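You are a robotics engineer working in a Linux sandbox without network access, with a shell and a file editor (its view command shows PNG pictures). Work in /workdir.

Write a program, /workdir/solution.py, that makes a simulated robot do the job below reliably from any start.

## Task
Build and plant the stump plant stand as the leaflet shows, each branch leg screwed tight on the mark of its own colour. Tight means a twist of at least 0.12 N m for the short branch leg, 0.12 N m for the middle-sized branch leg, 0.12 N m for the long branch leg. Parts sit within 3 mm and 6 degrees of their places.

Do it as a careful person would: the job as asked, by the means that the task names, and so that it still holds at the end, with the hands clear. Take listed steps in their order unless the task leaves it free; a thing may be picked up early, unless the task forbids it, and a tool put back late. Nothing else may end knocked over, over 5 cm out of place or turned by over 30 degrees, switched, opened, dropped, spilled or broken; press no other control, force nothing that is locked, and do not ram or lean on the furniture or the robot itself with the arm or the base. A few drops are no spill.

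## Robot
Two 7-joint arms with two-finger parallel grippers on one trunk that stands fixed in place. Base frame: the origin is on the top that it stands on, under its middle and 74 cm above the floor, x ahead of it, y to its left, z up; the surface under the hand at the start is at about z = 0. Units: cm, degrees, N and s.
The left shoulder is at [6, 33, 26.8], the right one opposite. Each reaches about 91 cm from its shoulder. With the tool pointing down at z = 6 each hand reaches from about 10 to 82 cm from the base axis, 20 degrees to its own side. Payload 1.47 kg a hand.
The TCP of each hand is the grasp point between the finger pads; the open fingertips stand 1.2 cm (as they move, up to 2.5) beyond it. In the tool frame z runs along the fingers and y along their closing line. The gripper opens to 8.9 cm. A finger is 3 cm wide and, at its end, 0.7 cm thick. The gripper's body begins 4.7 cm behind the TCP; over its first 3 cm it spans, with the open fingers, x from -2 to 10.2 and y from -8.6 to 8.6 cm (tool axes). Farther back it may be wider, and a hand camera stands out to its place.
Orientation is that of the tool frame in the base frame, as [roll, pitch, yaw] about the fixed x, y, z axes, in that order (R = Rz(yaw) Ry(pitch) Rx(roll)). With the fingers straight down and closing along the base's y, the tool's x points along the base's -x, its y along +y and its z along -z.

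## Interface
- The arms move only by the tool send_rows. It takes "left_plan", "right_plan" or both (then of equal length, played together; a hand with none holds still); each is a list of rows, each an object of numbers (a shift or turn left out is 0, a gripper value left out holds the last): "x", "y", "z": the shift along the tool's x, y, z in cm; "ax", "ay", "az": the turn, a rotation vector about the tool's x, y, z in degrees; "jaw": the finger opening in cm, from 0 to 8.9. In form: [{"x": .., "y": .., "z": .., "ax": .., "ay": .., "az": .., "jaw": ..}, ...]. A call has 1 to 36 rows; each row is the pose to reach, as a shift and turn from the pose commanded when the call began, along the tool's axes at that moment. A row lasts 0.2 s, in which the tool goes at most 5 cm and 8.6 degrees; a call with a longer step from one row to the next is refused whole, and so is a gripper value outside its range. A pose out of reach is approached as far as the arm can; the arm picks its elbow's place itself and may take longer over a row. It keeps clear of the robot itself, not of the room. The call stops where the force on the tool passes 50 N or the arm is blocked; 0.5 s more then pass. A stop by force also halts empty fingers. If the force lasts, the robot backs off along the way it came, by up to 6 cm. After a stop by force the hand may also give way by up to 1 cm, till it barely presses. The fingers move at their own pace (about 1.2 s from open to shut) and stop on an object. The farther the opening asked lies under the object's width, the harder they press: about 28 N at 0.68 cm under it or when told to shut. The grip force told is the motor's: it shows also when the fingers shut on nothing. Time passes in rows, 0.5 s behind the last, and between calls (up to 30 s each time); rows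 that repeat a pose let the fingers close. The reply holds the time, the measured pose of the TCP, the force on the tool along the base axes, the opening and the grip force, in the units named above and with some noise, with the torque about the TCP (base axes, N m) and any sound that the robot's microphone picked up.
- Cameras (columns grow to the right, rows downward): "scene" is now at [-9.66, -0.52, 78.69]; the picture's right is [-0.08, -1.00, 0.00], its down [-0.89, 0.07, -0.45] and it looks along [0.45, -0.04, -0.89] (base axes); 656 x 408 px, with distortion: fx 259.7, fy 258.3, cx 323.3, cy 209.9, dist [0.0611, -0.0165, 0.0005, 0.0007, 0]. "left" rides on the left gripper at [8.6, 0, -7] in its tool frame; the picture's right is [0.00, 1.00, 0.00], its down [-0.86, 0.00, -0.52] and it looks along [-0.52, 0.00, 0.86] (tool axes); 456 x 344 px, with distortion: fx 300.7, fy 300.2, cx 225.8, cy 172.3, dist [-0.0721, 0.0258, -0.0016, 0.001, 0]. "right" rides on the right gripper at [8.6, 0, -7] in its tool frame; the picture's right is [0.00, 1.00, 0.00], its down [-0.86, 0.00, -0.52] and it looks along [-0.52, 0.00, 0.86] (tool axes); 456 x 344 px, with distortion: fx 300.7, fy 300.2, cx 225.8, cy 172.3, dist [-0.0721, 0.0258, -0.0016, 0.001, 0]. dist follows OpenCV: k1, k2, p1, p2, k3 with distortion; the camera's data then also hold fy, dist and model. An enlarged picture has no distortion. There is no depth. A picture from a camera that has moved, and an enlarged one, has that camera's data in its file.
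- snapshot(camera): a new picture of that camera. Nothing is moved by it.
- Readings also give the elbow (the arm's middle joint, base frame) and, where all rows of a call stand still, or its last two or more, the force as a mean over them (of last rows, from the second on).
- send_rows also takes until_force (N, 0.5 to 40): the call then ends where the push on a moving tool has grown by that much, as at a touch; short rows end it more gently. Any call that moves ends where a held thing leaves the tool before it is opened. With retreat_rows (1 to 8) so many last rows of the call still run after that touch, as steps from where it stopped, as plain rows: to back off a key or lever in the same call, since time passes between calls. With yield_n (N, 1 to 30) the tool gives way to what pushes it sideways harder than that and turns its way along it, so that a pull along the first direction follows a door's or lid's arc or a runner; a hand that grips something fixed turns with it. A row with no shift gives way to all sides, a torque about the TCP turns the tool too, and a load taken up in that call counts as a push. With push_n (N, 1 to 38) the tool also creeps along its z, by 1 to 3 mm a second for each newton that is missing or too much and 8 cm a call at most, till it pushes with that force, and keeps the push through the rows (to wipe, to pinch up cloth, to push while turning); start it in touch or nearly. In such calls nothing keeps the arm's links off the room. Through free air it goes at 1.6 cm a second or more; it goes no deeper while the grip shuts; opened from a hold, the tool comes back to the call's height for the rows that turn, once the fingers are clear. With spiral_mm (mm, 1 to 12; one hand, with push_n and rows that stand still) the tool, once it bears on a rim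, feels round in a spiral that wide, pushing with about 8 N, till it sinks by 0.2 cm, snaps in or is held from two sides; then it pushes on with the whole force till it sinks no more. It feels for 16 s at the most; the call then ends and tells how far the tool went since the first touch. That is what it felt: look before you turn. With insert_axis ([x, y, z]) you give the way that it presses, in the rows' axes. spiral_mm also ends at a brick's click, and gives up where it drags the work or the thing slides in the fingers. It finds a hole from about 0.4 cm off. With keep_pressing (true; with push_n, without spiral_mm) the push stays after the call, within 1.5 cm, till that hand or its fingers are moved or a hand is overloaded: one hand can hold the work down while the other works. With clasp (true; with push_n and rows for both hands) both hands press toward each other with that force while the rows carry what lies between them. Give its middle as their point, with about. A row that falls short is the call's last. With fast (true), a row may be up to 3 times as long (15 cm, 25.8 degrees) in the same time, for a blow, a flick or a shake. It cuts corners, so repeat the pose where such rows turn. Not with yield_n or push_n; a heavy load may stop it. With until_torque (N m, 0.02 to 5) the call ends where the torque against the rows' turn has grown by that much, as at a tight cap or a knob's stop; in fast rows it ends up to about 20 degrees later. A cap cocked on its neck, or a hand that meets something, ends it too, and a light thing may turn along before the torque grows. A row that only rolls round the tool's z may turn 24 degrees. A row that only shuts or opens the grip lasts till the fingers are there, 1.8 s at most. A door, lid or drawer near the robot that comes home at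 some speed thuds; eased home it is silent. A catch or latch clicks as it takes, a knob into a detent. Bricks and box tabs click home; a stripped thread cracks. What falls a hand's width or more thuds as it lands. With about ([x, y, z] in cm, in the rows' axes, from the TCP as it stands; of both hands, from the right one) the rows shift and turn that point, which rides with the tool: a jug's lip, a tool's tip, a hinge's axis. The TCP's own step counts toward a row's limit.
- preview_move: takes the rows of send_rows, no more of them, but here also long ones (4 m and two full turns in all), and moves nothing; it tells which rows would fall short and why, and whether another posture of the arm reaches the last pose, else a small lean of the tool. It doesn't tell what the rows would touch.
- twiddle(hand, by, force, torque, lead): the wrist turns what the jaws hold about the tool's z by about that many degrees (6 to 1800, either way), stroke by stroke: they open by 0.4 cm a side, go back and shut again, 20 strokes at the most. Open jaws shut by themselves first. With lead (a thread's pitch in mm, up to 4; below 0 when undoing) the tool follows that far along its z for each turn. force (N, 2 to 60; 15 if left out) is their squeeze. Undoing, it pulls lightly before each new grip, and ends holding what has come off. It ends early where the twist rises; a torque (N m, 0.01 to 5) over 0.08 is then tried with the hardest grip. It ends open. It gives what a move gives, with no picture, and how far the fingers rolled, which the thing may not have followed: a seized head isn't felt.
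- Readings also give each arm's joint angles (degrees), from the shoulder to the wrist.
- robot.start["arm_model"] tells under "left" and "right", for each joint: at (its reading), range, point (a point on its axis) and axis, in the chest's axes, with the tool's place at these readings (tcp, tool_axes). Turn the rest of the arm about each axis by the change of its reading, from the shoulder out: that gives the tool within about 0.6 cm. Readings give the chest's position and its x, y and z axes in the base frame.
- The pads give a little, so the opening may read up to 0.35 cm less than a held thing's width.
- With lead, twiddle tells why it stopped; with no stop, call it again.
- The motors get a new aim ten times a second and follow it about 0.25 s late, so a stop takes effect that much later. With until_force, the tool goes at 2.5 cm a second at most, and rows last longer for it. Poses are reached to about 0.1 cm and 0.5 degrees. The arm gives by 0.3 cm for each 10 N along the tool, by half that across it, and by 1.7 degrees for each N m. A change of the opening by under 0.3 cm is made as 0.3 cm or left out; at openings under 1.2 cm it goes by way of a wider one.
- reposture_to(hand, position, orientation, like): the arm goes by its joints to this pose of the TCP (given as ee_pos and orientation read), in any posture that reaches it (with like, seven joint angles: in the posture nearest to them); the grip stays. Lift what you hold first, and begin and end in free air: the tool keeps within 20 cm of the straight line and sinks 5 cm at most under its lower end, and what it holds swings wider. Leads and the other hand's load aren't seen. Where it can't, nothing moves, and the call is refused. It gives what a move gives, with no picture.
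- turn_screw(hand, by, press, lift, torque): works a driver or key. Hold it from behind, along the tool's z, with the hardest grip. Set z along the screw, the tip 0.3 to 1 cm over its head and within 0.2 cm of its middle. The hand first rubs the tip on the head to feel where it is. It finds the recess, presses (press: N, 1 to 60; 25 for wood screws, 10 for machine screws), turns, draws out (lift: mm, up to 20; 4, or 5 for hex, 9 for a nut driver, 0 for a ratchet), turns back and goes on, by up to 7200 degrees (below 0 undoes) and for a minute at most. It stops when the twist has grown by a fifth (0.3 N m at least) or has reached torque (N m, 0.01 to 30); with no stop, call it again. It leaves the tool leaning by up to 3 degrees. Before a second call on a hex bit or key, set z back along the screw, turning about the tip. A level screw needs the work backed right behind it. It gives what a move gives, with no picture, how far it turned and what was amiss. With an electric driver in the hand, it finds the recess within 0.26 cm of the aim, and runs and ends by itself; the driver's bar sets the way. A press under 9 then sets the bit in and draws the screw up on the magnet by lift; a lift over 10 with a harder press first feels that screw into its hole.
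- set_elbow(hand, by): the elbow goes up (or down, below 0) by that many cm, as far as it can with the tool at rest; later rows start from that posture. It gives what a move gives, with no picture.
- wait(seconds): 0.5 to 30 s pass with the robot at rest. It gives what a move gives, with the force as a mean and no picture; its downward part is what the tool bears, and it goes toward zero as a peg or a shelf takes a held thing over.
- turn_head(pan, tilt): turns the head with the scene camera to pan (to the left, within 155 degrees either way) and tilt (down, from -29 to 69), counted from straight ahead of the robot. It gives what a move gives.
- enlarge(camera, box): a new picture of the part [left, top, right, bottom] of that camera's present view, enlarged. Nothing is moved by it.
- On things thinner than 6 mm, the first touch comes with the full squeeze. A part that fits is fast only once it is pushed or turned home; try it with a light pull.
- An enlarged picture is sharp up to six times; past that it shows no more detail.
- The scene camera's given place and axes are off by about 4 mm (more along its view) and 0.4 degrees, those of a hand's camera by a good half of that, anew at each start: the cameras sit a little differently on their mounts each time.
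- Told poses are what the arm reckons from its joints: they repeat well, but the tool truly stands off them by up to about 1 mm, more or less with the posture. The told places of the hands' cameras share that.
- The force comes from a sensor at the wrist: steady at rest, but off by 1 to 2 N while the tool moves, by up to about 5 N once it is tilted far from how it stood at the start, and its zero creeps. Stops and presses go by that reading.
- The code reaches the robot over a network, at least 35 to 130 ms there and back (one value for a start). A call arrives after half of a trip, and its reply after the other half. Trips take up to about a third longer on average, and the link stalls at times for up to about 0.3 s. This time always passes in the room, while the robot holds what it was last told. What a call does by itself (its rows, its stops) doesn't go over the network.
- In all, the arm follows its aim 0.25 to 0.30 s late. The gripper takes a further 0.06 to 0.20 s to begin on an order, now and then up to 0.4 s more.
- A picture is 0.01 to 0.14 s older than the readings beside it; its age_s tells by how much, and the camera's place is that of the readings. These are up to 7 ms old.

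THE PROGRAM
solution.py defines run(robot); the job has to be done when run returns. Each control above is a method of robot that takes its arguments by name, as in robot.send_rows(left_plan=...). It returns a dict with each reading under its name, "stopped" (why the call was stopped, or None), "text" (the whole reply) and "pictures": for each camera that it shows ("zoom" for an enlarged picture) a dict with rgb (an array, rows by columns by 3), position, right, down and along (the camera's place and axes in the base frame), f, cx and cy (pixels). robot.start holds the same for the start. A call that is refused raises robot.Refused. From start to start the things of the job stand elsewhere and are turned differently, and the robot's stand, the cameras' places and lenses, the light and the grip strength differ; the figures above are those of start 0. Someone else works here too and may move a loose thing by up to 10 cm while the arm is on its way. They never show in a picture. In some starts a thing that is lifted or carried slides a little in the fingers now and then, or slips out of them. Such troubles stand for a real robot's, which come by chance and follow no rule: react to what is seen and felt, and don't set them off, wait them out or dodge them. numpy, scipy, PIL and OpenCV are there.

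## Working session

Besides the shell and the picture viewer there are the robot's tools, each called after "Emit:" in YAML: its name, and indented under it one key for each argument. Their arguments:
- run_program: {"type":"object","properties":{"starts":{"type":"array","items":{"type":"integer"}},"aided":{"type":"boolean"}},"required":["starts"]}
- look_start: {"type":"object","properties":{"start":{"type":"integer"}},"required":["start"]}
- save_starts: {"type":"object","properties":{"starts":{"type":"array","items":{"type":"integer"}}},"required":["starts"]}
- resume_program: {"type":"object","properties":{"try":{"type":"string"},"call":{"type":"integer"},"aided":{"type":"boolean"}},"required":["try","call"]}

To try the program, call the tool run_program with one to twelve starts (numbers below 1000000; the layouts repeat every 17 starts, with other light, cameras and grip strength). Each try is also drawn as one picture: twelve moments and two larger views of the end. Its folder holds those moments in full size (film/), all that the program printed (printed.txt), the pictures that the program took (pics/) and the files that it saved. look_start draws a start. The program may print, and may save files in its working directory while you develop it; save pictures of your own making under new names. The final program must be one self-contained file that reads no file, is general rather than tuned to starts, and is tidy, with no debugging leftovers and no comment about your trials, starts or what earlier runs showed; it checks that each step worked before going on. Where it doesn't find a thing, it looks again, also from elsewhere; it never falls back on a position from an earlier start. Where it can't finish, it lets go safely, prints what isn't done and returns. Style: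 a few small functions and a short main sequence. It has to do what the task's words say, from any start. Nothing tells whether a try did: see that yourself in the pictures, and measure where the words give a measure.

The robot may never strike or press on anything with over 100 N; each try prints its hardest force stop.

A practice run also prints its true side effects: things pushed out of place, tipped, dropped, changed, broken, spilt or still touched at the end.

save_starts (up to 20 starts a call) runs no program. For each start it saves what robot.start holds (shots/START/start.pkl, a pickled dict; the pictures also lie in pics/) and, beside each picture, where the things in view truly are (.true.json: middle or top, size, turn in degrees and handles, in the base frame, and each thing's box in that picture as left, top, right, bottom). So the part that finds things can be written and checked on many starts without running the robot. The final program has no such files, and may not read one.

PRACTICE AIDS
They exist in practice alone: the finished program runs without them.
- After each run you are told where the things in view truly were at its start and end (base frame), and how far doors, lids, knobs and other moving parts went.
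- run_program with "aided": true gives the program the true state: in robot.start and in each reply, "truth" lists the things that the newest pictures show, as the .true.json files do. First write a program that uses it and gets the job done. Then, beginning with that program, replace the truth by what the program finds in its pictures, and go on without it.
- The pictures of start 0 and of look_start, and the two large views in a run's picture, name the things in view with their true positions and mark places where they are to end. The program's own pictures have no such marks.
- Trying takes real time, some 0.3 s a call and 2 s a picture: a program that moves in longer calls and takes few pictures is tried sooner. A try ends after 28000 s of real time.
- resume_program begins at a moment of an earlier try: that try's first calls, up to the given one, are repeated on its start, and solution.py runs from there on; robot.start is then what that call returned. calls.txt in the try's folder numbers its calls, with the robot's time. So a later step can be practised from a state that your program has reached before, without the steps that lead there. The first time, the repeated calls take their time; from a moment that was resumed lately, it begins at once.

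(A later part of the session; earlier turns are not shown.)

```bash
cd /workdir && sed -n 361,700p src/g_task.py
```

```text
    for other in sorted(scene.loose, key=lambda other: apart(other.pose, thing.pose)):
        if other is not thing and other.kind in GRIPS and apart(other.pose, thing.pose) < 12:
            if plan := plan_relay(cell, other, takers):
                return other, plan, False
    raise Setback(f'no hand can get at the {thing.kind}')


def spins(kind, goal):
    return [goal @ spin(angle) for angle in ((0, 180) if kind == 'slice' else AROUND)]


def fetch(cell, kind, seat):
    """Get a thing of this kind upright into a hand that can put it on its seat, and give that hand."""
    scene, model = cell.scene, Thing(kind, np.eye(4))
    held = model.at(inv(grasp_pose(model, 0, 0)))
    for attempt in range(12):
        wanted = search(cell, kind)
        cell.tries += attempt > 2
        takers = [hand for hand in cell.hands if plan_placing(hand, held, spins(kind, scene.stump.pose @ seat))]
        if not takers:
            raise Setback(f'neither hand can bring the {kind} to its place')
        try:
            if wanted.setbacks % 3 == 2:
                wanted.setbacks += 1
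                shove(cell, wanted, takers)
                continue
            thing, plan, direct = choose(cell, wanted, takers)
            pick_up(thing, plan)
        except Changed:
            continue
        except Setback:
            wanted.setbacks += 1
            raise
        if direct and abs(plan.hand.width - GRIPS[kind].width) < 0.5:
            return plan.hand
        set_down(plan.hand, takers)
    wanted.setbacks += 1
    raise Setback(f'the {kind} keeps getting away')


# ---------------------------------------------------------------- building

COLUMNS = {'red': ('short leg', 'slice', 'saucer', 'orange pot', 'rosette'),
           'yellow': ('middle leg', 'slice', 'saucer', 'blue pot', 'barrel cactus'),
           'blue': ('long leg', 'slice', 'saucer', 'yellow pot', 'column cactus')}
# For each layer: how high its part hangs when it misses its seat, how high it may stay once it has found it,
# and how far off the middle it may seem to be.
Layer = namedtuple('Layer', 'missed seated off')
LAYERS = [Layer(0.8, 0.6, 0.5), Layer(1.05, 0.45, 0.35), Layer(0.4, 0.2, 0.28), Layer(1.05, 0.5, 0.17),
          Layer(1.05, 0.6, 0.6)]
LEG_LAYER, SLICE_LAYER, POT_LAYER = 0, 1, 3
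TIGHT = 0.2


def seat_of(mark, layer):
    """Where a layer's part belongs over a mark, in the stump's frame; slices lie along the stump's rim."""
    leg = Thing(COLUMNS[mark][0], np.eye(4)).height - 1.05
    return STUDS[mark] @ frame((0, 0, sum((leg, 1.6, 0.55, 0.55)[:layer])), (0, 0, 90))


def level(hand, goal):
    """The tool's pose, turned no further than needed, that has the held thing upright on a goal."""
    angle = heading((inv(goal) @ hand.load().pose)[:, 0])
    return goal @ spin(180 * round(angle / 180) if hand.held.kind == 'slice' else angle) @ inv(hand.held.pose)


def feel_for_stud(hand, work, seated):
    """Rub the held leg round in a widening spiral until it sinks, so lightly that the stump stays put."""
    for first in range(1, 40, 3):
        if hand.pose[2, 3] - work[2, 3] > seated:
            turn = np.arange(first, first + 3) ** 0.5 * 3.4
            spiral = np.c_[np.cos(turn), np.sin(turn), 0 * turn] * turn[:, None] / 55
            hand.send([{'x': x, 'y': y} for x, y, _ in placed(inv(hand.pose) @ work, spiral).tolist()], push_n=3)


def sink(hand, work, layer):
    """Lower the held part on to its seat; tells whether it got there. Nothing is rubbed on a slice, which would turn."""
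    limits = LAYERS[layer]
    if limits.seated < touch_down(hand, work, limits.missed + 0.3) < limits.missed + 0.4:
        if layer == LEG_LAYER:
            feel_for_stud(hand, work, limits.seated)
        if layer == SLICE_LAYER:
            hand.send([{}] * 2, push_n=4, spiral_mm=4)
    return -0.9 < hand.pose[2, 3] - work[2, 3] < limits.seated


def locate_seat(scene, picture, mark, layer, others=()):
    """Where a picture shows that a part belongs, by the whole stand and by the part under it; None if it does not."""
    if not locate_stand(scene, picture, others, but=(mark, layer)):
        return None
    goal = scene.stump.pose @ seat_of(mark, layer)
    if layer:
        under, rest = scene.part(mark, layer - 1), scene.stand(but=(mark, layer - 1))
        found = fit(under, [rest, *others], [picture], (0.2, 0.2, 0, 0, 0, 2), reach=0.4)
        goal[:2, 3] += (found.pose - under.pose)[:2, 3] / 2 * (found.share > 0.4)
    return goal


def mount(hand, mark, layer):
    """Put the held part on its seat, let go, and check by eye that it sits there."""
    scene, kind = hand.scene, hand.held.kind
    plan = plan_placing(hand, hand.held, spins(kind, scene.stump.pose @ seat_of(mark, layer)))
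    if not plan:
        raise Setback(f'there is no way down to the place of the {kind}')
    hand.travel(plan)
    picture = hand.look()
    check_load(hand, picture)
    goal = locate_seat(scene, picture, mark, layer, [hand.load()])
    if goal is None:
        raise Setback('the stand is not where it was')
    work = level(hand, goal)
    if apart(work, plan.poses[-1]) > 1.5:
        raise Changed('the stand has moved')
    if not sink(hand, work, layer):
        hand.move(lifted(hand.pose, 7), 2.5)
        hand.held.setbacks += 1
        raise (Changed if hand.held.setbacks < 3 else Setback)(f'the {kind} did not find its seat')
    hand.send([{}] * 3, push_n=3)
    part = release(hand)
    scene.loose.remove(part)
    scene.mounted[mark, layer] = part.at(seat_of(mark, layer))
    picture = hand.look()
    if not (sits(scene, picture, mark, layer, goal) or check_seat(scene, picture, mark, layer)):
        scene.unmount(picture, mark)
        raise Changed(f'the {kind} does not sit in its place')
    if misplaced(scene, picture, mark, range(layer)):
        inspect(hand.cell, [mark])


def sits(scene, picture, mark, layer, goal, leeway=0):
    """Whether a picture shows a part at its goal, or a loose leg as far over it as its thread leaves it."""
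    part = scene.part(mark, layer).at(lifted(goal, 0.4 * (mark not in scene.tight)))
    others = [scene.stand(but=(mark, layer)), *scene.loose]
    if layer < scene.top(mark):
        seen = fit(part, others, [picture], (0.3, 0.3, 0, 0, 0, 6 * (layer == SLICE_LAYER)), reach=0.7)
        shows = seen.share > 0.4
    else:
        seen = track(part, picture, 0.8, others)
        shows = seen.trust > 0.15
    off = twist(inv(goal) @ seen.pose)
    return shows and norm(off[:2]) < LAYERS[layer].off + leeway and abs(off[5]) < 4 + 10 * leeway


def check_seat(scene, picture, mark, layer, leeway=0):
    """Whether a picture shows the stand with a part on its seat."""
    goal = locate_seat(scene, picture, mark, layer, [scene.part(mark, layer)])
    return goal is not None and sits(scene, picture, mark, layer, goal, leeway)


def misplaced(scene, picture, mark, layers):
    """Those of these layers over a mark that a picture shows out of place; covered legs and saucers cannot stray."""
    return [layer for layer in layers if layer in (SLICE_LAYER, POT_LAYER, scene.top(mark))
            and not check_seat(scene, picture, mark, layer, leeway=0.1)]


def confirm(cell, mark):
    """Look at the parts over a mark from up to two sides; if one is out of place, the topmost has to come off."""
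    scene, yaws, doubt = cell.scene, np.arange(0, 360, 20), None
    top = scene.top(mark)
    faults, target = range(top + 1), scene.part(mark, top).middle()
    for _ in range(2):
        if picture := view(cell.hands, target, 23, yaws, (0, -15)):
            if not (faults := misplaced(scene, picture, mark, faults)):
                scene.take_in(picture)
                return True
            yaws, doubt = heading(picture.pose[:3, 3] - target) + np.arange(80, 281, 20), picture
    if doubt:
        part = scene.unmount(doubt, mark)
        print(f'The {COLUMNS[mark][faults[0]]} over the {mark} mark is out of place.')
        if faults[0] < top and part in scene.loose and (plan := plan_relay(cell, part, cell.hands)):
            pick_up(part, plan)
            set_down(plan.hand, cell.hands)
    return not doubt


def inspect(cell, marks=COLUMNS):
    """Strip what stands over these marks down to the parts that still sit on their seats."""
    for mark in marks:
        while cell.scene.top(mark) >= (mark in cell.scene.tight) and not confirm(cell, mark):
            pass


def roll(hand, angle, **options):
    count = int(abs(angle) / 23) + 1
    return hand.send([{'az': angle * k / count} for k in range(1, count + 1)], **options)


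def wrist_room(hand, joints, width, things):
    """How far the wrist can roll back and on from a posture."""
    angles = np.arange(-340, 341, 5)
    joints = joints + np.outer(angles * hand.arm.mirror, np.eye(7)[6])
    gap = hand.clearance(joints, width, things, working=True)
    blocked = angles[(gap < min(0.5, gap[angles == 0][0] - 0.05)) | (np.abs(joints[:, 6]) > hand.arm.high[6] - 2)]
    return float(blocked[blocked < 0].max(initial=-345) + 5), float(blocked[blocked > 0].min(initial=345) - 5)


def twist_felt(hand):
    hand.send([{}] * 3)
    return hand.reading('ft_torque')[2]


def stroke(hand, centre, width, things):
    """Roll the open hand back, grip the leg and turn it on; tells whether the wrist felt that it is tight."""
    back, on = wrist_room(hand, hand.joints, width + PLAY, things)
    roll(hand, back)
    hand.centre(hand_pose(centre, heading(hand.pose[:, 0])))
    zero, start = twist_felt(hand), hand.joints[6]
    hand.grip(0)
    if abs(hand.width - width) > 0.5:
        raise Setback('the fingers missed the leg')
    tight = False
    if roll(hand, on - back - 10, until_torque=0.1):
        for _ in range(12):
            tight = twist_felt(hand) - zero > TIGHT
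            if tight or abs(hand.joints[6] - start) > on - back:
                break
            roll(hand, 3)
    hand.let_go()
    return tight


def plan_turning(hand, leg, yaws, things):
    """A grasp of a leg that costs the less, the longer the strokes are that it leaves room for."""
    approaches = [from_above(grasp_pose(leg, yaw, 0)) for yaw in yaws]
    plan = hand.plan(np.array(approaches), 0, GRIPS[leg.kind].width + PLAY, things)
    if not plan:
        return None
    back, on = wrist_room(hand, hand.arm.postures(plan.poses[-1:], [plan.joints])[0][0], plan.width, things)
    return plan._replace(cost=plan.cost + 1500 / (on - back + 1))


def tighten(cell, mark):
    """Screw a seated leg down, stroke by stroke."""
    scene, leg = cell.scene, cell.scene.part(mark, 0)
    leg.pose, things = lifted(leg.pose, 0.3), scene.loose + [scene.stand(but=(mark, 0))]
    plan = cheapest(plan_turning(hand, leg, yaws, things) for hand in cell.hands for yaws in np.reshape(AROUND, (4, -1)))
    if not plan:
        raise Setback(f'no hand can get at the {leg.kind} to turn it')
    hand = plan.hand
    hand.travel(plan)
    if not check_seat(scene, hand.look(), mark, 0):
        raise Setback(f'the {leg.kind} does not show on its stud')
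    work = scene.stump.pose @ inv(things[-1].pose) @ plan.poses[-1]
    if apart(work, plan.poses[-1]) > 1.5:
        raise Changed('the stand has moved')
    hand.move(lifted(work, 7), jaw=plan.width)
    if hand.move(work, 0.5, until_force=5):
        raise Setback(f'the fingers met something on the way to the {leg.kind}')
    if not any(stroke(hand, work[:3, 3], GRIPS[leg.kind].width, things) for _ in range(30)):
        raise Setback(f'the {leg.kind} does not get tight')
    scene.tight.add(mark)
    hand.move(lifted(hand.pose, 7), 2.5)


def jobs(scene):
    """The marks and layers that are still to do, in the leaflet's order."""
    return [(mark, layer) for layer in range(len(LAYERS)) for mark in COLUMNS
            if (mark, layer) not in scene.mounted or layer == 0 and mark not in scene.tight]


def advance(cell):
    """Take the next step of the leaflet."""
    mark, layer = jobs(cell.scene)[0]
    for hand in cell.hands:
        if not hand.calibrated:
            calibrate(hand)
    if (mark, layer) in cell.scene.mounted:
        tighten(cell, mark)
        print(f'The {COLUMNS[mark][layer]} is tight.')
    else:
        holding = [hand for hand in cell.hands if hand.held]
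        mount(holding[0] if holding else fetch(cell, COLUMNS[mark][layer], seat_of(mark, layer)), mark, layer)
        print(f'The {COLUMNS[mark][layer]} sits over the {mark} mark.')
    cell.tries = 0
    if not jobs(cell.scene):
        inspect(cell)


def withdraw(cell):
    """Free the hands gently, put down what they hold and draw them back."""
    for hand in cell.hands:
        if not hand.parked:
            if not hand.held:
                hand.let_go()
            hand.move(lifted(hand.pose, np.clip(32 - hand.pose[2, 3], 0, 7)), 1.5)
            if hand.held:
                set_down(hand, cell.hands)
            hand.park()


def build(cell):
    """Work through the leaflet; after a setback, draw back and look at everything again first."""
    setbacks, shaken = 0, False
    while (shaken or jobs(cell.scene)) and setbacks < 30:
        try:
            if not cell.scene.stump:
                get_bearings(cell)
            elif shaken:
                withdraw(cell)
                survey(cell)
                inspect(cell)
            else:
                advance(cell)
            shaken = False
        except Exception as setback:
            print(f'Setback: {setback}.')
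            setbacks, shaken = setbacks + 1, shaken or not isinstance(setback, Changed)
            cell.tries += 1


def stop_safely(cell):
    """Draw the hands back; what one of them cannot put on a bare spot is lowered where it is until it bears."""
    with contextlib.suppress(Setback, cell.robot.Refused):
        withdraw(cell)
    for hand in cell.hands:
        with contextlib.suppress(Setback, cell.robot.Refused):
            if hand.held:
                hand.move(lifted(hand.pose, -hand.load().bottom() - 1), 0.5, until_force=4)
                release(hand)


def run(robot):
    cell = Cell(robot)
    build(cell)
    stop_safely(cell)
    undone = [f'the {COLUMNS[mark][layer]} over the {mark} mark' for mark, layer in jobs(cell.scene)]
    print(f'Not done: {", ".join(undone)}.' if undone else 'The stand is built and planted.')
```

```bash
cd /workdir && cat dev/f.sh dev/hooks.py && cat src/a_head.py src/d_arm.py
```

```text
#!/bin/bash
# usage: f.sh RUN from to [width] [extra grep -v]
grep -v "route\|look \|twist_felt\|wrist_room\|FORCE.*\[-\?[67]\.[0-9]*, \|inspect$\|${5:-zzzz}" /workdir/runs/$1/log.txt | awk -v a=$2 -v b=$3 '$1>=a && $1<=b' | sed 's/ -> / /; s/, /,/g; s/  */ /g' | cut -c1-${4:-125}


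# ==== dev hooks
import sys, time, pickle, traceback, builtins, os
np.set_printoptions(suppress=True, linewidth=200)
NAMES={'stump foot':'stump','log slice':'slice','pot saucer':'saucer','orange thumb pot':'orange pot','blue thumb pot':'blue pot','yellow thumb pot':'yellow pot','rosette succulent':'rosette','barrel cactus':'barrel cactus','column cactus':'column cactus','short branch leg':'short leg','middle-sized branch leg':'middle leg','long branch leg':'long leg','plant stand leaflet':'leaflet','peg strip':'strip'}
D={'cell':None,'n':0,'t0':time.time(),'depth':0,'looks':[]}
def log(*a):
    c=D['cell']; D['f'].write('%6.1f %s%s\n'%(c.readings['time_s'] if c else 0,' '*D['depth'],' '.join(str(np.round(x,2).tolist()) if isinstance(x,(np.ndarray,float)) else str(x) for x in a)))
def print(*a):
    log('##',*a)
    e=sys.exc_info()[1]
    if e and not isinstance(e,(Setback,D['cell'].robot.Refused)): log(traceback.format_exc()); builtins.print('BUG',traceback.format_exc()[-400:])
    if 'sits over' not in a[0] and 'is tight' not in a[0] and D.setdefault('p',[]).append(1) is None and (len(D['p'])<9 or 'Setback' not in a[0]): builtins.print(int(D['cell'].readings['time_s']),*[str(x)[:110] for x in a])
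def versus(thing):
    c=[t for t in D['cell'].readings.get('truth') or [] if NAMES.get(t['name'])==thing.kind]
    if not c: return ''
    t=min(c,key=lambda t:norm(np.array(t['centre'])-thing.middle())); d=thing.middle()-t['centre']
    if thing.kind=='stump': d[2]=0
    yaw=heading(thing.pose[:,2 if 45<lean(thing.pose)<135 else 0])
    return 'err %s lean %.0f/%s'%(d.round(2).tolist(),lean(thing.pose),t['tilt'])+(' dyaw %.1f'%((yaw-t['yaw']+90)%180-90) if aslant(thing) or thing.kind in YAWS else '')
def wrap(owner,name,before=None,after=None):
    f=getattr(owner,name) if owner else globals()[name]
    def g(*a,**k):
        if before: log(name,*before(*a,**k))
        D['depth']+=1
        try: r=f(*a,**k)
        finally: D['depth']-=1
        if after: log(name,'->',*after(r,*a,**k))
        return r
    if owner: setattr(owner,name,g)
    else: globals()[name]=g
_init=Cell.__init__
def _i(self,robot): _init(self,robot); D['cell']=self
Cell.__init__=_i
_call=Cell.call
def _c(self,control,**k):
    D['n']+=1
    try: r=_call(self,control,**k)
    except self.robot.Refused as e: log('REFUSED',control,str(e)[:150]); raise
    s=r.get('stopped')
    if s and 'asked' not in s: log('STOP call',D['n'],control,s[:160])
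    for l in r['text'].split('\n'):
        if 'sound' in l.lower() or 'heard' in l.lower(): log('SOUND',l[:100])
    for h in ('left','right'):
        F=np.array(r.get(h+'_ft_force',[0,0,0]))
        if norm(F)>9 and r[h+'_ee_pos'][2]<70: log('FORCE call',D['n'],control,h,F,np.array(r[h+'_ft_torque']))
    return r
Cell.call=_c
_dev=Cell.develop
def _d(self,camera,data,mount=np.eye(4)):
    p=_dev(self,camera,data,mount); k=len(D['looks'])
    rec={'k':k,'call':D['n'],'camera':camera,'data':dict(data,rgb=cv2.imencode('.jpg',data['rgb'],[1,95,cv2.IMWRITE_JPEG_SAMPLING_FACTOR,cv2.IMWRITE_JPEG_SAMPLING_FACTOR_444])[1]),'mount':mount,'readings':{a:b for a,b in self.readings.items() if a not in('pictures','text')},
         'loose':[(t.kind,t.pose.copy(),t.trust) for t in self.scene.loose],'stump':self.scene.stump and self.scene.stump.pose.copy(),'mounted':{a:(b.kind,b.pose) for a,b in self.scene.mounted.items()},
         'furniture':[(t.kind,t.pose) for t in self.scene.furniture],'table':(self.scene.table,self.scene.half),'held':[h.held and (h.held.kind,h.held.pose.copy()) for h in self.hands],'by':sys._getframe(3 if sys._getframe(2).f_code.co_name=='view' else 2).f_code.co_name,'ref':self.table_colours.get(camera)}
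    D['looks'].append(k); pickle.dump(rec,D['lf']); D['lf'].flush(); log('look',k,camera,'call',D['n']); return p
Cell.develop=_d
def brief(t): return '%s %.2f %s%s%s'%(t.kind.replace(' cactus',''),t.trust,str(t.middle()[:2].round().astype(int).tolist()).replace(' ',''),' L%.0f'%lean(t.pose) if lean(t.pose)>5 else '',' z%.1f'%t.points()[:,2].min() if abs(t.points()[:,2].min())>.3 else '')
def inv_(cell): return [' | '.join(map(brief,cell.scene.loose)),'missing',[k for k in STOCK if cell.scene.missing(k)]]
wrap(None,'survey',None,lambda r,c:inv_(c))
wrap(None,'peer',None,lambda r,c:inv_(c)[1:])
wrap(None,'calibrate',lambda h:[h.side],lambda r,h:[twist(h.mount),versus(h.scene.stump)])
wrap(None,'locate_stand',None,lambda r,s,*a,**k:[r,twist(s.stump.pose)[[0,1,5]],versus(s.stump)])
wrap(Scene,'scrutinise',None,lambda r,s,t,p:[brief(r),versus(r)]+(['hole',float(hole_shade(r,p))] if t.kind=='slice' else []))
wrap(None,'propped',None,lambda r,t,p,o:[brief(t),'=>',brief(r)])
_ad=Scene.admit
def _a(s,t):
    r=_ad(s,t)
    if r and len(D['looks'])>4: log('admit',brief(t),versus(t))
    return r
Scene.admit=_a
wrap(Scene,'lose',lambda s,t:[brief(t),sys._getframe(2).f_code.co_name])
wrap(None,'pick_up',lambda t,p:[brief(t),p.hand.side,'cost %.1f tilt %.0f w %.1f'%(p.cost,heading(-p.poses[-1][2,2::-2]),p.width)],lambda r,t,p:['w',p.hand.width])
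_cl=check_load
def check_load(h,p):
    a=h.seeming.at(h.seeming.pose); b=sight_load(h,p,a); v=versus(h.load()); _cl(h,p); ch=twist(h.seeming.pose@inv(a.pose))
    log('load moved',b.middle()-a.middle(),twist(b.pose@inv(a.pose))[4:],'w',h.width,v,*(['ADOPT',ch[[2,5]],versus(h.load())] if norm(ch)>.01 else []))
wrap(None,'close_on',None,lambda r,h,t:['seeming',h.seeming.middle()-h.held.middle(),twist(h.seeming.pose@inv(h.held.pose))[4:],versus(h.load())])
wrap(None,'touch_down',None,lambda r,h,w,a:[r,'off',h.pose[:2,3]-w[:2,3],h.reading('ft_force')])
wrap(None,'sink',None,lambda r,h,w,l:[r,h.pose[:3,3]-w[:3,3],h.reading('ft_force')])
wrap(None,'release',None,lambda r,h:[brief(r),'tilt %.0f'%heading(-h.pose[2,2::-2])])
wrap(None,'mount',lambda h,m,l:[h.side,m,l])
wrap(None,'shove',lambda c,t,k:[brief(t)])
wrap(None,'inspect',lambda *a:[])
_cs=sits
def sits(s,p,m,l,goal,leeway=0):
    r=_cs(s,p,m,l,goal,leeway); goal=lifted(goal,.4*(m not in s.tight)); seen=s.part(m,l).at(goal); o=[s.stand(but=(m,l)),*s.loose]
    if l<s.top(m): seen.pose,seen.trust,_=fit(seen,o,[p],(.3,.3,0,0,0,6*(l==1)),reach=.7)
    else: seen=track(seen,p,.8,o)
    log('seat' if l==s.top(m) else 'under',m,l,r,'trust',float(seen.trust),twist(inv(goal)@seen.pose)[[0,1,5]],versus(seen)); return r
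wrap(Scene,'unmount',lambda s,p,m:[m,s.top(m)])
_sw=Hand.swing
def _s(h,g,c=2):
    r=_sw(h,g,c)
    if not r or c<2: log('swing',h.side,r,c,g.round(),h.joints.round())
    return r
Hand.swing=_s
wrap(None,'tighten',lambda c,m:[m])
wrap(None,'wrist_room',None,lambda r,*a:[r])
wrap(None,'twist_felt',None,lambda r,h:[float(r),'q7',float(h.joints[6]),h.reading('ft_force')])
_rt=Hand.route
def _r(h,g):
    try: r=_rt(h,g)
    except Setback:
        log('NOROUTE',h.side,h.joints.round(),g.round(),h.arm.poses(g[None])[0][:3,3],h.clearance(np.array([h.joints,g]),h.width,h.scene.things()),h.clearance(np.linspace(h.joints,g,12),h.width,h.scene.things())); raise
    log('route',h.side,len(r)-2,'vias',g.round()); return r
Hand.route=_r
_run=run
def run(robot):
    D['f']=open('log.txt','w',buffering=1); D['lf']=open('looks.pkl','wb'); pickle.dump({k:v for k,v in robot.start.items()},D['lf'])
    try: _run(robot)
    except Exception:
        log(traceback.format_exc()); builtins.print(traceback.format_exc()[-600:])
    builtins.print('real %.0f cpu %.0f'%(time.time()-D['t0'],time.process_time()))
"""Builds and plants the stump plant stand.

Lengths are in cm and angles in degrees; a pose is a 4x4 matrix in the base frame.
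"""
import contextlib
import copy
import functools
import itertools
from collections import namedtuple

import cv2
import numpy as np
from scipy.optimize import minimize
from scipy.spatial.transform import Rotation

inv = np.linalg.inv
norm = np.linalg.norm


class Setback(Exception):
    """A step did not work and has to be taken again."""


class Changed(Setback):
    """A harmless setback after which the scene is still known."""


# ---------------------------------------------------------------- poses

def frame(position=(0, 0, 0), turn=(0, 0, 0)):
    """The pose with this position and rotation vector."""
    pose = np.eye(4)
    pose[:3, :3] = Rotation.from_rotvec(turn, degrees=True).as_matrix()
    pose[:3, 3] = position
    return pose


def twist(pose):
    """The position and rotation vector of a pose, as six numbers."""
    return np.r_[pose[:3, 3], Rotation.from_matrix(pose[:3, :3]).as_rotvec(degrees=True)]


def spin(angle):
    return frame(turn=(0, 0, angle))


def lifted(pose, by):
    return frame((0, 0, by)) @ pose


def placed(pose, points):
    return np.asarray(points) @ pose[:3, :3].T + pose[:3, 3]


def heading(vector):
    return np.degrees(np.arctan2(vector[1], vector[0]))


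def lean(pose):
    """The angle between a pose's z axis and the vertical."""
    return np.degrees(np.arccos(np.clip(pose[2, 2], -1, 1)))


def apart(one, other):
    """The level distance between two poses."""
    return norm(one[:2, 3] - other[:2, 3])


def hand_pose(position, yaw, tilt=0, bank=0):
    """Fingers down with the camera on the side of yaw; a tilt above 0 lowers the camera, a bank one of the fingers."""
    return frame(position, (0, 0, yaw)) @ frame(turn=(180 + bank, 0, 0)) @ frame(turn=(0, -tilt, 0))


# ---------------------------------------------------------------- the arms

# Balls (link, x, y, z, radius) that enclose the right arm when it stands straight up, from its base axis.
ARM_BALLS = np.array([
    (0, 0, 0, 0, 6.6), (0, -6.5, 0, 3.5, 3.5), (0, 0, 0, 6, 5.4), (0, 0, 0, 10.5, 5.4), (0, 0, 0, 15, 5.4),
    (1, 0, 0, 20, 5.5), (1, 0, 1, 26.8, 5.8),
    (2, 0, 8, 26.8, 5.6), (2, 0, 8, 32, 5.4), (2, 0, 6.5, 37, 5.3), (2, 0, 1, 40, 5), (2, 0, 0, 45, 5),
    (3, 1, 1, 50, 5.2), (3, 5.2, -0.5, 56.1, 5.2), (3, 5.2, 4, 55.5, 5),
    (4, 5.2, -6, 56.1, 4.9), (4, 1.5, -6, 61, 4.7), (4, -2, -4.5, 66, 4.7), (4, -2.5, 0, 68, 4.6), (4, -2.5, 0, 73, 4.5),
    (5, -2.5, 0, 78, 4.7), (5, -2.5, 2.5, 84, 4.7), (5, -2.5, -2.5, 84, 4.7), (5, -2.5, 3, 90.3, 4.6),
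    (5, -2.5, -3, 90.3, 4.6),
    (6, -6, 0, 90.3, 4.5), (6, -10.1, 0, 88.5, 4.6), (6, -10.1, 0, 94, 4.5)])
# Balls (x, y, z, radius) in the tool frame for the gripper's body and the camera.
BODY_BALLS = np.array(
    [(0.3, y, -7.3, 2.7) for y in (-2.6, 0, 2.6)] + [(0, y, z, 3.9) for y in (-1.5, 1.5) for z in (-11, -16)]
    + [(-3.8, 0, -10, 2.3), (5.5, 0, -10.8, 2.2), (9.1, -1, -8.3, 2.4), (9.1, 1, -8.3, 2.4)])
BALL = np.array([point / norm(point) for point in itertools.product((-1, -0.4, 0.4, 1), repeat=3)])
POLE_BALLS = np.linspace((0, 0, 11, 2.3), (-13, 0, 68, 2.3), 20)
# Joint angles: out of the way; elbow up; and with the forearm rolled over, which reaches nearer to the shoulder.
PARKED = (30, -3, 0, 31, 0, 5)
POSTURES = [(0, 10, 0, 130, 0, 40), (90, -32, -75, 163, 127, -38), (-90, -32, 75, 163, -127, -38)]
OPEN = 8.9


def fingertip(width):
    """How far the fingertips stand beyond the TCP."""
    return np.sqrt(30.25 - (width / 2 - 0.9) ** 2) - 3


def finger_balls(width):
    y, z = width / 2, fingertip(width)
    one = [(x, y + 0.35, z - 0.35, 0.35) for x in (-1.25, -0.4, 0.4, 1.25)]
    one += [(x, y + 0.67, z - back, 0.67) for x in (-0.95, 0, 0.95) for back in (1.3, 2.5, 3.7)]
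    one += [(0, y + 1.3, z - 5.2, 1.1), (0, y + 2.3, z - 6.5, 1.1), (0, y + 3.3, -5.9, 1.3)]
    return np.vstack([one, np.multiply(one, (1, -1, 1, 1))])


def carried(poses, balls):
    """Balls given in a frame, for each of that frame's poses."""
    centres = balls[:, :3] @ poses[:, :3, :3].transpose(0, 2, 1) + poses[:, None, :3, 3]
    return np.concatenate([centres, np.broadcast_to(balls[:, 3:], (*centres.shape[:2], 1))], 2)


def ball_gaps(balls, others):
    spans = norm(balls[:, :, None, :3] - others[..., None, :, :3], axis=3)
    return (spans - balls[:, :, None, 3] - others[..., None, :, 3]).min((1, 2))


def stride(start, end):
    """The way between postures, in degrees that count the more the nearer their joint is to the shoulder."""
    return np.abs(np.subtract(end, start)) @ (1, 1, 0.75, 0.75, 0.5, 0.5, 0.25)


def skin(balls, margin):
    """Points round these balls."""
    return (balls[:, None, :3] + (balls[:, None, 3:] + margin) * BALL).reshape(-1, 3)


class Arm:
    """The kinematics and the shape of one arm, for many postures at once."""

    def __init__(self, start, side):
        model = start['arm_model'][side]
        chest = np.vstack([np.c_[np.transpose(start['chest axes']), start['chest position']], (0, 0, 0, 1)])
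        tool = chest @ frame(model['tcp'], Rotation.from_matrix(np.transpose(model['tool_axes'])).as_rotvec(degrees=True))
        self.low, self.high = np.transpose(model['range']) + np.array([[4], [-4]])
        self.low[3] = 31
        self.base = placed(chest, model['point'][0]) * (1, 1, 0)
        self.mirror = 1 if side == 'right' else -1
        self.screws = np.zeros((7, 4, 4))
        for screw, axis, point in zip(self.screws, model['axis'], placed(chest, model['point'])):
            screw[:3, :3] = np.cross(np.eye(3), chest[:3, :3] @ axis / norm(axis))
            screw[:3, 3] = -screw[:3, :3] @ point
        straighten = self.links(-np.array([model['at']]))[0]
        self.screws = straighten[:7] @ self.screws @ inv(straighten[:7])
        self.tool = straighten[7] @ tool

    def links(self, joints):
        """How far each link is displaced from the straight posture."""
        angle = np.radians(joints)[..., None, None]
        turns = np.eye(4) + np.sin(angle) * self.screws + (1 - np.cos(angle)) * (self.screws @ self.screws)
        still = np.broadcast_to(np.eye(4), (len(joints), 4, 4))
        return np.stack(list(itertools.accumulate(turns.transpose(1, 0, 2, 3), np.matmul, initial=still)), 1)

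    def poses(self, joints):
        return self.links(joints)[:, 7] @ self.tool

    def guesses(self, poses, posture):
        """Joint angles like a posture's, but turned towards each of these tool poses."""
        joints = np.tile(np.r_[posture, 0.0], (len(poses), 1))
        joints[:, 0] += heading((poses[:, :3, 3] - 22 * poses[:, :3, 2] - self.base).T) * self.mirror
        joints[:, 6] = heading((inv(self.poses(joints)) @ poses)[:, :2, 0].T) * self.mirror
        return joints

    def postures(self, poses, joints):
        """The joint angles for these tool poses that lie nearest to the given ones, and whether they get there."""
        joints = np.array(joints, float)
        for _ in range(25):
            links = self.links(joints)
            tool = links[:, 7] @ self.tool
            turn = Rotation.from_matrix(poses[:, :3, :3] @ tool[:, :3, :3].transpose(0, 2, 1)).as_rotvec()
            error = np.c_[poses[:, :3, 3] - tool[:, :3, 3], 20 * turn]
            screws = links[:, :7] @ self.screws @ inv(links[:, :7])
            speeds = np.dstack([(screws @ tool[:, None, :, 3:])[..., :3, 0], 20 * screws[..., [2, 0, 1], [1, 2, 0]]])
            stiffness = (1, 1, 25, 1, 2, 1, 1) + 1e4 * ((joints == self.low) | (joints == self.high))
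            step = np.linalg.solve(speeds @ speeds.transpose(0, 2, 1) + stiffness[:, None] * np.eye(7),
                                   speeds @ error[..., None])[..., 0]
            joints += np.degrees(step / (np.abs(step).max(1, keepdims=True) / 0.4).clip(1))
            joints[:, :6] = joints[:, :6].clip(self.low[:6], self.high[:6])
            joints[:, 6] = (joints[:, 6] + 180) % 360 - 180
        return joints, (norm(error, axis=1) < 0.05) & (np.abs(joints[:, 6]) < self.high[6])

    def balls(self, joints, width):
        """Balls round the links, then the gripper's body, then the fingers."""
        links = self.links(joints)
        centres = np.c_[ARM_BALLS[:, 1:4] * (1, self.mirror, 1) + self.base, np.ones(len(ARM_BALLS))]
        arm = (links[:, ARM_BALLS[:, 0].astype(int)] @ centres[..., None])[..., 0]
        arm[..., 3] = ARM_BALLS[:, 4]
        return np.concatenate([arm, carried(links[:, 7] @ self.tool, np.vstack([BODY_BALLS, finger_balls(width)]))], 1)
```

```bash
cd /workdir && cat src/e_scene.py
```

```text
# ---------------------------------------------------------------- what is where

# The kinds that a patch of each colour may belong to, and about how wide that patch is.
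PATCHES = [
    ('wood', 3, ['stump', 'strip', 'slice']), ('red', 2, ['orange pot']), ('blue', 2, ['blue pot']),
    ('yellow', 2, ['yellow pot']), ('purple', 1.4, ['rosette']), ('green', 1.4, ['barrel cactus']),
    ('teal', 1.4, ['column cactus']), ('bark', 1.2, ['long leg', 'middle leg', 'short leg']), ('grey', 2.4, ['saucer'])]
STOCK = {kind: 3 if kind in ('slice', 'saucer') else 1 for _, _, kinds in PATCHES for kind in kinds}
# The leans at which a kind may rest, and the yaws that look different while it stands.
LEANS = {'slice': [0, 90], 'saucer': [0, 180], 'rosette': [0, 85], 'barrel cactus': [0, 85], 'column cactus': [0, 80, 99],
         'orange pot': [0, 180, 76], 'blue pot': [0, 180, 76], 'yellow pot': [0, 180, 76],
         'long leg': [0, 90], 'middle leg': [0, 90], 'short leg': [0, 90]}
YAWS = {'stump': range(0, 360, 15), 'strip': range(0, 180, 15), 'slice': range(0, 180, 20)}
LIKELY, CERTAIN = 0.3, 0.5


def aslant(thing):
    """Whether a thing's axis is off the vertical."""
    return 8 < lean(thing.pose) < 172


def alike(one, other):
    """Whether two sightings can only be of the same thing."""
    return one.kind == other.kind and (STOCK[one.kind] == 1 or norm((one.middle() - other.middle()) * (1, 1, 2)) < 2)


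def resting(thing, spot, leaning, yaw):
    """The thing with its middle over a spot and its lowest point at that spot's height."""
    thing = thing.at(spin(yaw) @ frame(turn=(leaning, 0, 0)))
    return thing.at(frame(spot - (*thing.middle()[:2], thing.bottom())) @ thing.pose)


def best_match(things, picture, reach):
    score, pose = max((match(thing, picture, reach) for thing in things), key=lambda found: found[0])
    return score, things[0].at(pose)


def track(thing, picture, reach, others=()):
    """The thing where it shows near its pose, with a trust that colours and edges both have to earn."""
    _, thing = best_match([thing], picture, reach)
    angles = (0, -7, 7, -14, 14) if aslant(thing) or thing.kind in YAWS else (0,)
    score, thing = best_match([thing.turned((0, 0, angle)) for angle in angles], picture, 0.6)
    found = fit(thing, others, [picture], (0.3, 0.3, 0, 0, 0, 4 * (len(angles) > 1)))
    thing.pose, thing.trust = found.pose, score * found.share
    thing.error = picture.error(thing.middle()) / max(picture.shown(thing), 0.1) ** 2
    return thing


def propped(thing, picture, others):
    """The thing in the pose that shows best if it may lean any way."""
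    found = []
    for angle in range(0, 360, 60):
        guess = track(thing.turned(placed(spin(angle), (20, 0, 0))), picture, 1)
        for reach in (0.7, 0.35):
            guess.pose = fit(guess, others, [picture], (0.5, 0.5, 0.7, 8, 8, 8), reach=reach).pose
        found.append(track(guess, picture, 0.2, others))
    return max(found, key=lambda thing: thing.trust + min(thing.bottom() + 0.4, 0))


def hole_shade(thing, picture):
    """How bright the darkest spot in the middle of a slice's upper face is against the wood round it."""
    face = placed(thing.pose, (0, 0, 1 + np.sign(thing.pose[2, 2])))
    pixel, scale = picture.project(face), picture.scale(face)
    shade = cv2.GaussianBlur(picture.rgb.mean(2), (0, 0), 0.2 * scale)
    grid = np.mgrid[-1:1.1:0.2, -1:1.1:0.2].reshape(2, -1).T * scale
    return picture.read(shade, pixel + 0.5 * grid).min() / (np.median(picture.read(shade, pixel + 1.3 * grid)) + 1)


def patches(picture, colour, width, region):
    """Yields the middles of a colour's patches in a region, which the caller may shrink meanwhile."""
    width = int(width * picture.scale(picture.at_height(picture.size / 2, 0))) + 1
    for _ in range(16):
        heat = cv2.blur(cv2.blur(picture.odds[colour] * picture.open * region, (width, width)), (width, width))
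        _, peak, _, pixel = cv2.minMaxLoc(heat)
        if peak < 0.35:
            return
        yield np.array(pixel)
        cv2.circle(region, pixel, width, 0, -1)


def table_outline(pictures):
    """The pose of the table top's middle and its half sizes."""
    points = []
    for picture in pictures:
        green = cv2.blur(picture.odds['table'] * picture.open, (5, 5)) > 0.5
        _, labels, stats, _ = cv2.connectedComponentsWithStats(cv2.morphologyEx(
            green.astype(np.uint8), cv2.MORPH_OPEN, np.ones((7, 7))))
        points.append(picture.at_height(np.argwhere(labels == 1 + stats[1:, 4].argmax())[:, ::-1], 0))
    centre, size, yaw = cv2.minAreaRect(np.vstack(points)[:, :2].astype(np.float32))
    return frame((*centre, 0), (0, 0, yaw)), np.array(size) / 2


def find_leaflet(picture, region):
    """The leaflet, placed so that its front covers the most paper and the least else."""
    paper = cv2.morphologyEx(picture.odds['grey'], cv2.MORPH_CLOSE, np.ones((9, 9)))
    worth = (paper - 0.5) * picture.open
    pixel = np.array(cv2.minMaxLoc(cv2.blur(worth * region, (45, 45)))[3])
    spot, front = picture.at_height(pixel, 13), Thing('leaflet', np.eye(4)).lofts()[0][[0, -1], 4::8]
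    front = front.reshape(-1, 3)

    def loss(place):
        return -(worth * picture.area(placed(frame((*place[:2], 0), (0, 0, place[2])), front))).sum()

    away = heading(spot - picture.pose[:3, 3]) - 90
    starts = [np.r_[placed(spin(yaw), (0, 2, 0))[:2] + spot[:2], yaw] for yaw in away + np.arange(-90, 91, 45)]
    best = min((minimize(loss, start, method='Nelder-Mead',
                         options={'initial_simplex': start + np.diag([6, 6, 15, 0])[:, :3], 'xatol': 0.3, 'fatol': 20})
                for start in starts), key=lambda result: result.fun)
    leaflet = Thing('leaflet', frame((*best.x[:2], 0), (0, 0, best.x[2])))
    return leaflet.at(fit(leaflet, [], [picture], (1, 1, 0, 0, 0, 3), reach=1.5).pose)


class Scene:
    """The table, the furniture, the loose things and the stand, as last seen."""

    def __init__(self):
        self.furniture, self.loose = [Thing('post', np.eye(4))], []
        self.table, self.half = frame((28, 0, 0)), np.array([18, 25])
        self.stump, self.mounted, self.tight = None, {}, set()
        self.unseen, self.focus, self.lost = np.zeros((0, 3)), None, set()

    def furnish(self, pictures):
        """Find the table and the leaflet, and keep the room beyond the table's end and back out of bounds."""
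        table, half = table_outline(pictures)
        self.table, self.half = table, half
        leaflet = find_leaflet(pictures[-1], pictures[-1].area(self.corners(6)))
        quarters = round(heading((inv(table) @ leaflet.pose)[:, 0]) / 90)
        self.table, self.half = table @ spin(90 * quarters), np.roll(half, quarters)
        self.furniture[1:] = [leaflet, Thing('wall', self.table @ frame((0.8 - self.half[0], 0, 0))),
                              Thing('bench', self.table @ frame((0, self.half[1], 0)))]

    def corners(self, height, inset=0):
        return placed(self.table, np.array(list(itertools.product((-1, 1), (-1, 1), (0, 1)))) * (*self.half - inset, height))

    def inland(self, points):
        """How far points are from the table's edge."""
        return (self.half - np.abs(placed(inv(self.table), points)[..., :2])).min(-1)

    def part(self, mark, layer):
        """A mounted part with its pose in the base frame."""
        return self.mounted[mark, layer].at(self.stump.pose @ self.mounted[mark, layer].pose)

    def top(self, mark):
        """The highest layer over a mark, or -1 if it is bare."""
        return sum(other == mark for other, _ in self.mounted) - 1

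    def built(self):
        return [self.stump, *(self.part(*place) for place in self.mounted)] if self.stump else []

    def stand(self, but=None):
        """The stump and the parts on it as one thing."""
        stand = self.stump.at(self.stump.pose)
        for place in self.mounted.keys() - {but}:
            stand.join(self.part(*place))
        return stand

    def things(self, but=None):
        return [thing for thing in self.loose if thing is not but] + self.built()

    def missing(self, kind):
        return sum(thing.kind == kind for thing in self.things()) < STOCK[kind]

    def spots(self, step, inset):
        """A grid of spots on the table."""
        spots = placed(self.table, np.mgrid[-100:100:step, -100:100:step, :1].reshape(3, -1).T)
        return spots[self.inland(spots) > inset]

    def lose(self, thing):
        """Note that a thing is no longer where it was, and that the table round there wants another look."""
        spots = self.spots(3, 2)
        self.loose = [other for other in self.loose if other is not thing]
        self.focus = thing.middle() * (1, 1, 0)
        self.unseen = np.vstack([self.unseen, spots[norm(spots - self.focus, axis=1) < 14]])
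        self.lost.add(thing.kind)

    def table_colour(self, picture):
        """The middle colour of the table where it should be bare, or None if too little of it shows."""
        pixels = np.mgrid[4:picture.size[0]:8, 4:picture.size[1]:8].reshape(2, -1).T
        bare = picture.open.copy()
        for thing in self.things():
            bare[picture.area(thing.points()) > 0] = False
        pixels = pixels[picture.read(bare, pixels) & (self.inland(picture.at_height(pixels, 0)) > 1)]
        return np.median(picture.rgb[pixels[:, 1], pixels[:, 0]], 0) if len(pixels) > 100 else None

    def review(self, picture):
        """Follow the known loose things that a picture shows, and forget those in whose place it shows bare table."""
        for thing in [thing for thing in self.loose if picture.shown(thing) > 0.7]:
            seen, part = track(thing, picture, 1.5), picture.near(thing, 0)
            if seen.trust > max(LIKELY, min(thing.trust, CERTAIN) - 0.1):
                thing.follow(seen)
            elif (part.odds['table'][draw([thing], part)[0] > 0].mean() > 0.55
                  or thing.trust < CERTAIN and seen.error < 1.4 * thing.error):
                self.lose(thing)

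    def tick_off(self, picture):
        """Strike the spots of the table that a picture shows in full from those still to be looked at."""
        shown = cv2.erode(picture.open.astype(np.uint8), np.ones((25, 25)), borderValue=0)
        for part in self.built():
            shown[picture.area(part.points()) > 0] = 0
        self.unseen = self.unseen[(picture.read(shown, picture.project(self.unseen)) == 0)
                                  | (picture.scale(self.unseen) < 5)]

    def bases(self):
        return [thing for thing in self.things() if lean(thing.pose) < 8]

    def floors(self, kind, picture, pixel, above):
        """The heights of what could bear a thing whose middle shows at a pixel and is so far above its lowest point."""
        heights = {base.floor() for base in self.bases()
                   if base.face < 6 and base.beside([picture.at_height(pixel, base.floor() + above)])[0] < 1.5}
        return {0, STRIP_HEIGHT * ('leg' in kind and self.missing('strip')), *heights} if kind in LEANS else {0}

    def credit(self, thing):
        """The trust in a thing, less for an unusual pose and for one that is sunk into its floor or hovers over it."""
        spots, bottom = thing.middle() + 0.7 * np.vstack([np.eye(3), -np.eye(3)]), thing.bottom()
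        floors = np.max([np.zeros(len(spots))] + [base.floor() * (base.beside(spots) < 0.01) for base in self.bases()], 0)
        astray = bottom < floors.min() - 0.3 or bottom > floors.max() + 0.3 and not self.missing('strip')
        unusual = int(lean(thing.pose) > 8 and 'leg' not in thing.kind) + int(bottom > 0.3)
        return thing.trust - 0.04 * unusual - 0.15 * astray

    def recognise(self, kind, picture, pixel):
        """The resting thing of a kind that best explains a patch of the picture."""
        model, found = Thing(kind, np.eye(4)), []
        for leaning in LEANS.get(kind, [0]):
            above = resting(model, np.zeros(3), leaning, 0).middle()[2]
            for floor in self.floors(kind, picture, pixel, above):
                spot = picture.at_height(pixel, floor + above) - (0, 0, above)
                yaws = range(0, 360, 20) if leaning % 180 else YAWS.get(kind, [0])
                score, thing = best_match([resting(model, spot, leaning, yaw) for yaw in yaws], picture,
                                          0.7 * model.radius())
                found.append(track(thing, picture, 1) if score > LIKELY / 2 else thing)
        return max(found, key=self.credit)

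    def scrutinise(self, thing, picture):
        """How a thing that is not among the known ones really lies, from a close picture of where it should be."""
        others = [other for other in self.things() if apart(other.pose, thing.pose) < 18]
        guesses = thing, self.recognise(thing.kind, picture, picture.project(thing.middle()))
        seen = max((track(guess, picture, 1.5, others) for guess in guesses), key=self.credit)
        if thing.kind in self.lost and gaps(seen.shell()[None], others + self.furniture)[0] < 0.6:
            leaning = propped(seen, picture, others)
            seen = leaning if leaning.trust > seen.trust + 0.06 else seen
        if thing.kind == 'slice' and (hole_shade(seen, picture) < 0.6) == (lean(seen.pose) < 90):
            seen.pose = seen.turned(180 * seen.pose[:3, 0]).pose
        return seen

    def discover(self, picture):
        """Take in the things that a picture shows and that are not known yet."""
        for colour, width, kinds in PATCHES:
            region = picture.area(self.corners(0, 2.5) if colour == 'bark' else self.corners(5, 2))
            wanted = any(kind in self.lost and self.missing(kind) for kind in kinds)
            for thing in self.things():
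                explain(region, picture, thing, colour, wanted)
            for pixel in patches(picture, colour, width, region):
                thing = max((self.recognise(kind, picture, pixel) for kind in kinds), key=self.credit)
                if self.admit(thing):
                    explain(region, picture, thing, colour, wanted)

    def take_in(self, picture):
        self.review(picture)
        self.discover(picture)
        self.tick_off(picture)

    def unmount(self, picture, mark):
        """Count the top part over a mark as loose again, wherever a picture shows it, and give it."""
        part = self.part(mark, self.top(mark))
        self.lost.add(self.mounted.pop((mark, self.top(mark))).kind)
        self.loose.append(part)
        self.take_in(picture)
        return part

    def admit(self, thing):
        """Add a thing if it is trusted enough, which takes more when its kind is complete."""
        rivals = [other.trust for other in self.loose if other.kind == thing.kind]
        enough = LIKELY if self.missing(thing.kind) else min([0.57, *rivals]) + 0.05
        taken = any(norm(thing.middle() - other.middle()) < 1.2 for other in self.things())
        offshore = self.inland(thing.middle()) < (1 if thing.trust < CERTAIN else -2)
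        if thing.trust < enough or taken or offshore or thing.kind == 'stump' and self.stump:
            return False
        if thing.kind == 'stump':
            self.stump = thing
        else:
            self.loose.append(thing)
        return True


def explain(region, picture, thing, colour, sparingly):
    """Take what a thing covers out of a region: only what has the colour, or all but wood on which things may lie."""
    if placed(inv(picture.pose), thing.middle())[2] > 3:
        bands, colours = draw([thing], picture)
        bare = np.isin(colours, ('wood', 'plank')) & (colour != 'wood') & (thing.kind != 'slice')
        covered = np.isin(colours, (colour, 'plank' * (colour == 'wood'))) if sparingly else ~bare
        rim = int(0.8 * picture.scale(thing.middle())) | 1
        region[cv2.dilate((covered[bands] & (bands > 0)).astype(np.uint8), np.ones((rim, rim))) > 0] = 0
```

```bash
cd /workdir && grep -n "##" runs/026_start37/log.txt | cut -c1-110 | head -60
```

```text
70: 148.9 ## The short leg sits over the red mark.
101: 235.8 ## The short leg is tight.
127: 298.9 ## Setback: the middle leg slipped out of the fingers.
158: 305.0 ## Setback: the middle leg keeps getting away.
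187: 305.0 ## Setback: the middle leg keeps getting away.
228: 477.8 ## The middle leg sits over the yellow mark.
259: 564.8 ## The middle leg is tight.
284: 606.3 ## The long leg sits over the blue mark.
317: 698.8 ## The long leg is tight.
335: 733.4 ## The slice sits over the red mark.
353: 769.4 ## The slice sits over the yellow mark.
362: 783.5 ## Setback: the slice slipped out of the fingers.
395: 842.7 ## The slice sits over the blue mark.
416: 877.3 ## The saucer sits over the red mark.
436: 905.8 ## The saucer sits over the yellow mark.
456: 933.4 ## The saucer sits over the blue mark.
488: 999.6 ## The orange pot sits over the red mark.
508:1032.3 ## The blue pot sits over the yellow mark.
539:1106.7 ## Setback: the fingers did not get down to the yellow pot.
569:1157.0 ## Setback: the fingers did not get down to the yellow pot.
598:1192.6 ## Setback: no hand can get at the yellow pot.
635:1253.7 ## Setback: the fingers did not get down to the yellow pot.
666:1298.5 ## Setback: no hand can get at the yellow pot.
709:1391.8 ## Setback: the fingers did not get down to the yellow pot.
754:1456.8 ## Setback: no hand can get at the yellow pot.
801:1541.7 ## Setback: the fingers did not get down to the yellow pot.
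848:1601.6 ## Setback: no hand can get at the yellow pot.
904:1722.7 ## Setback: the fingers did not get down to the yellow pot.
1000:1913.0 ## Setback: no hand can get at the yellow pot.
1146:2200.4 ## The yellow pot sits over the blue mark.
1177:2247.9 ## The rosette sits over the red mark.
1212:2282.8 ## The barrel cactus sits over the yellow mark.
1234:2314.2 ## The column cactus sits over the blue mark.
1261:2333.4 ## The stand is built and planted.
```

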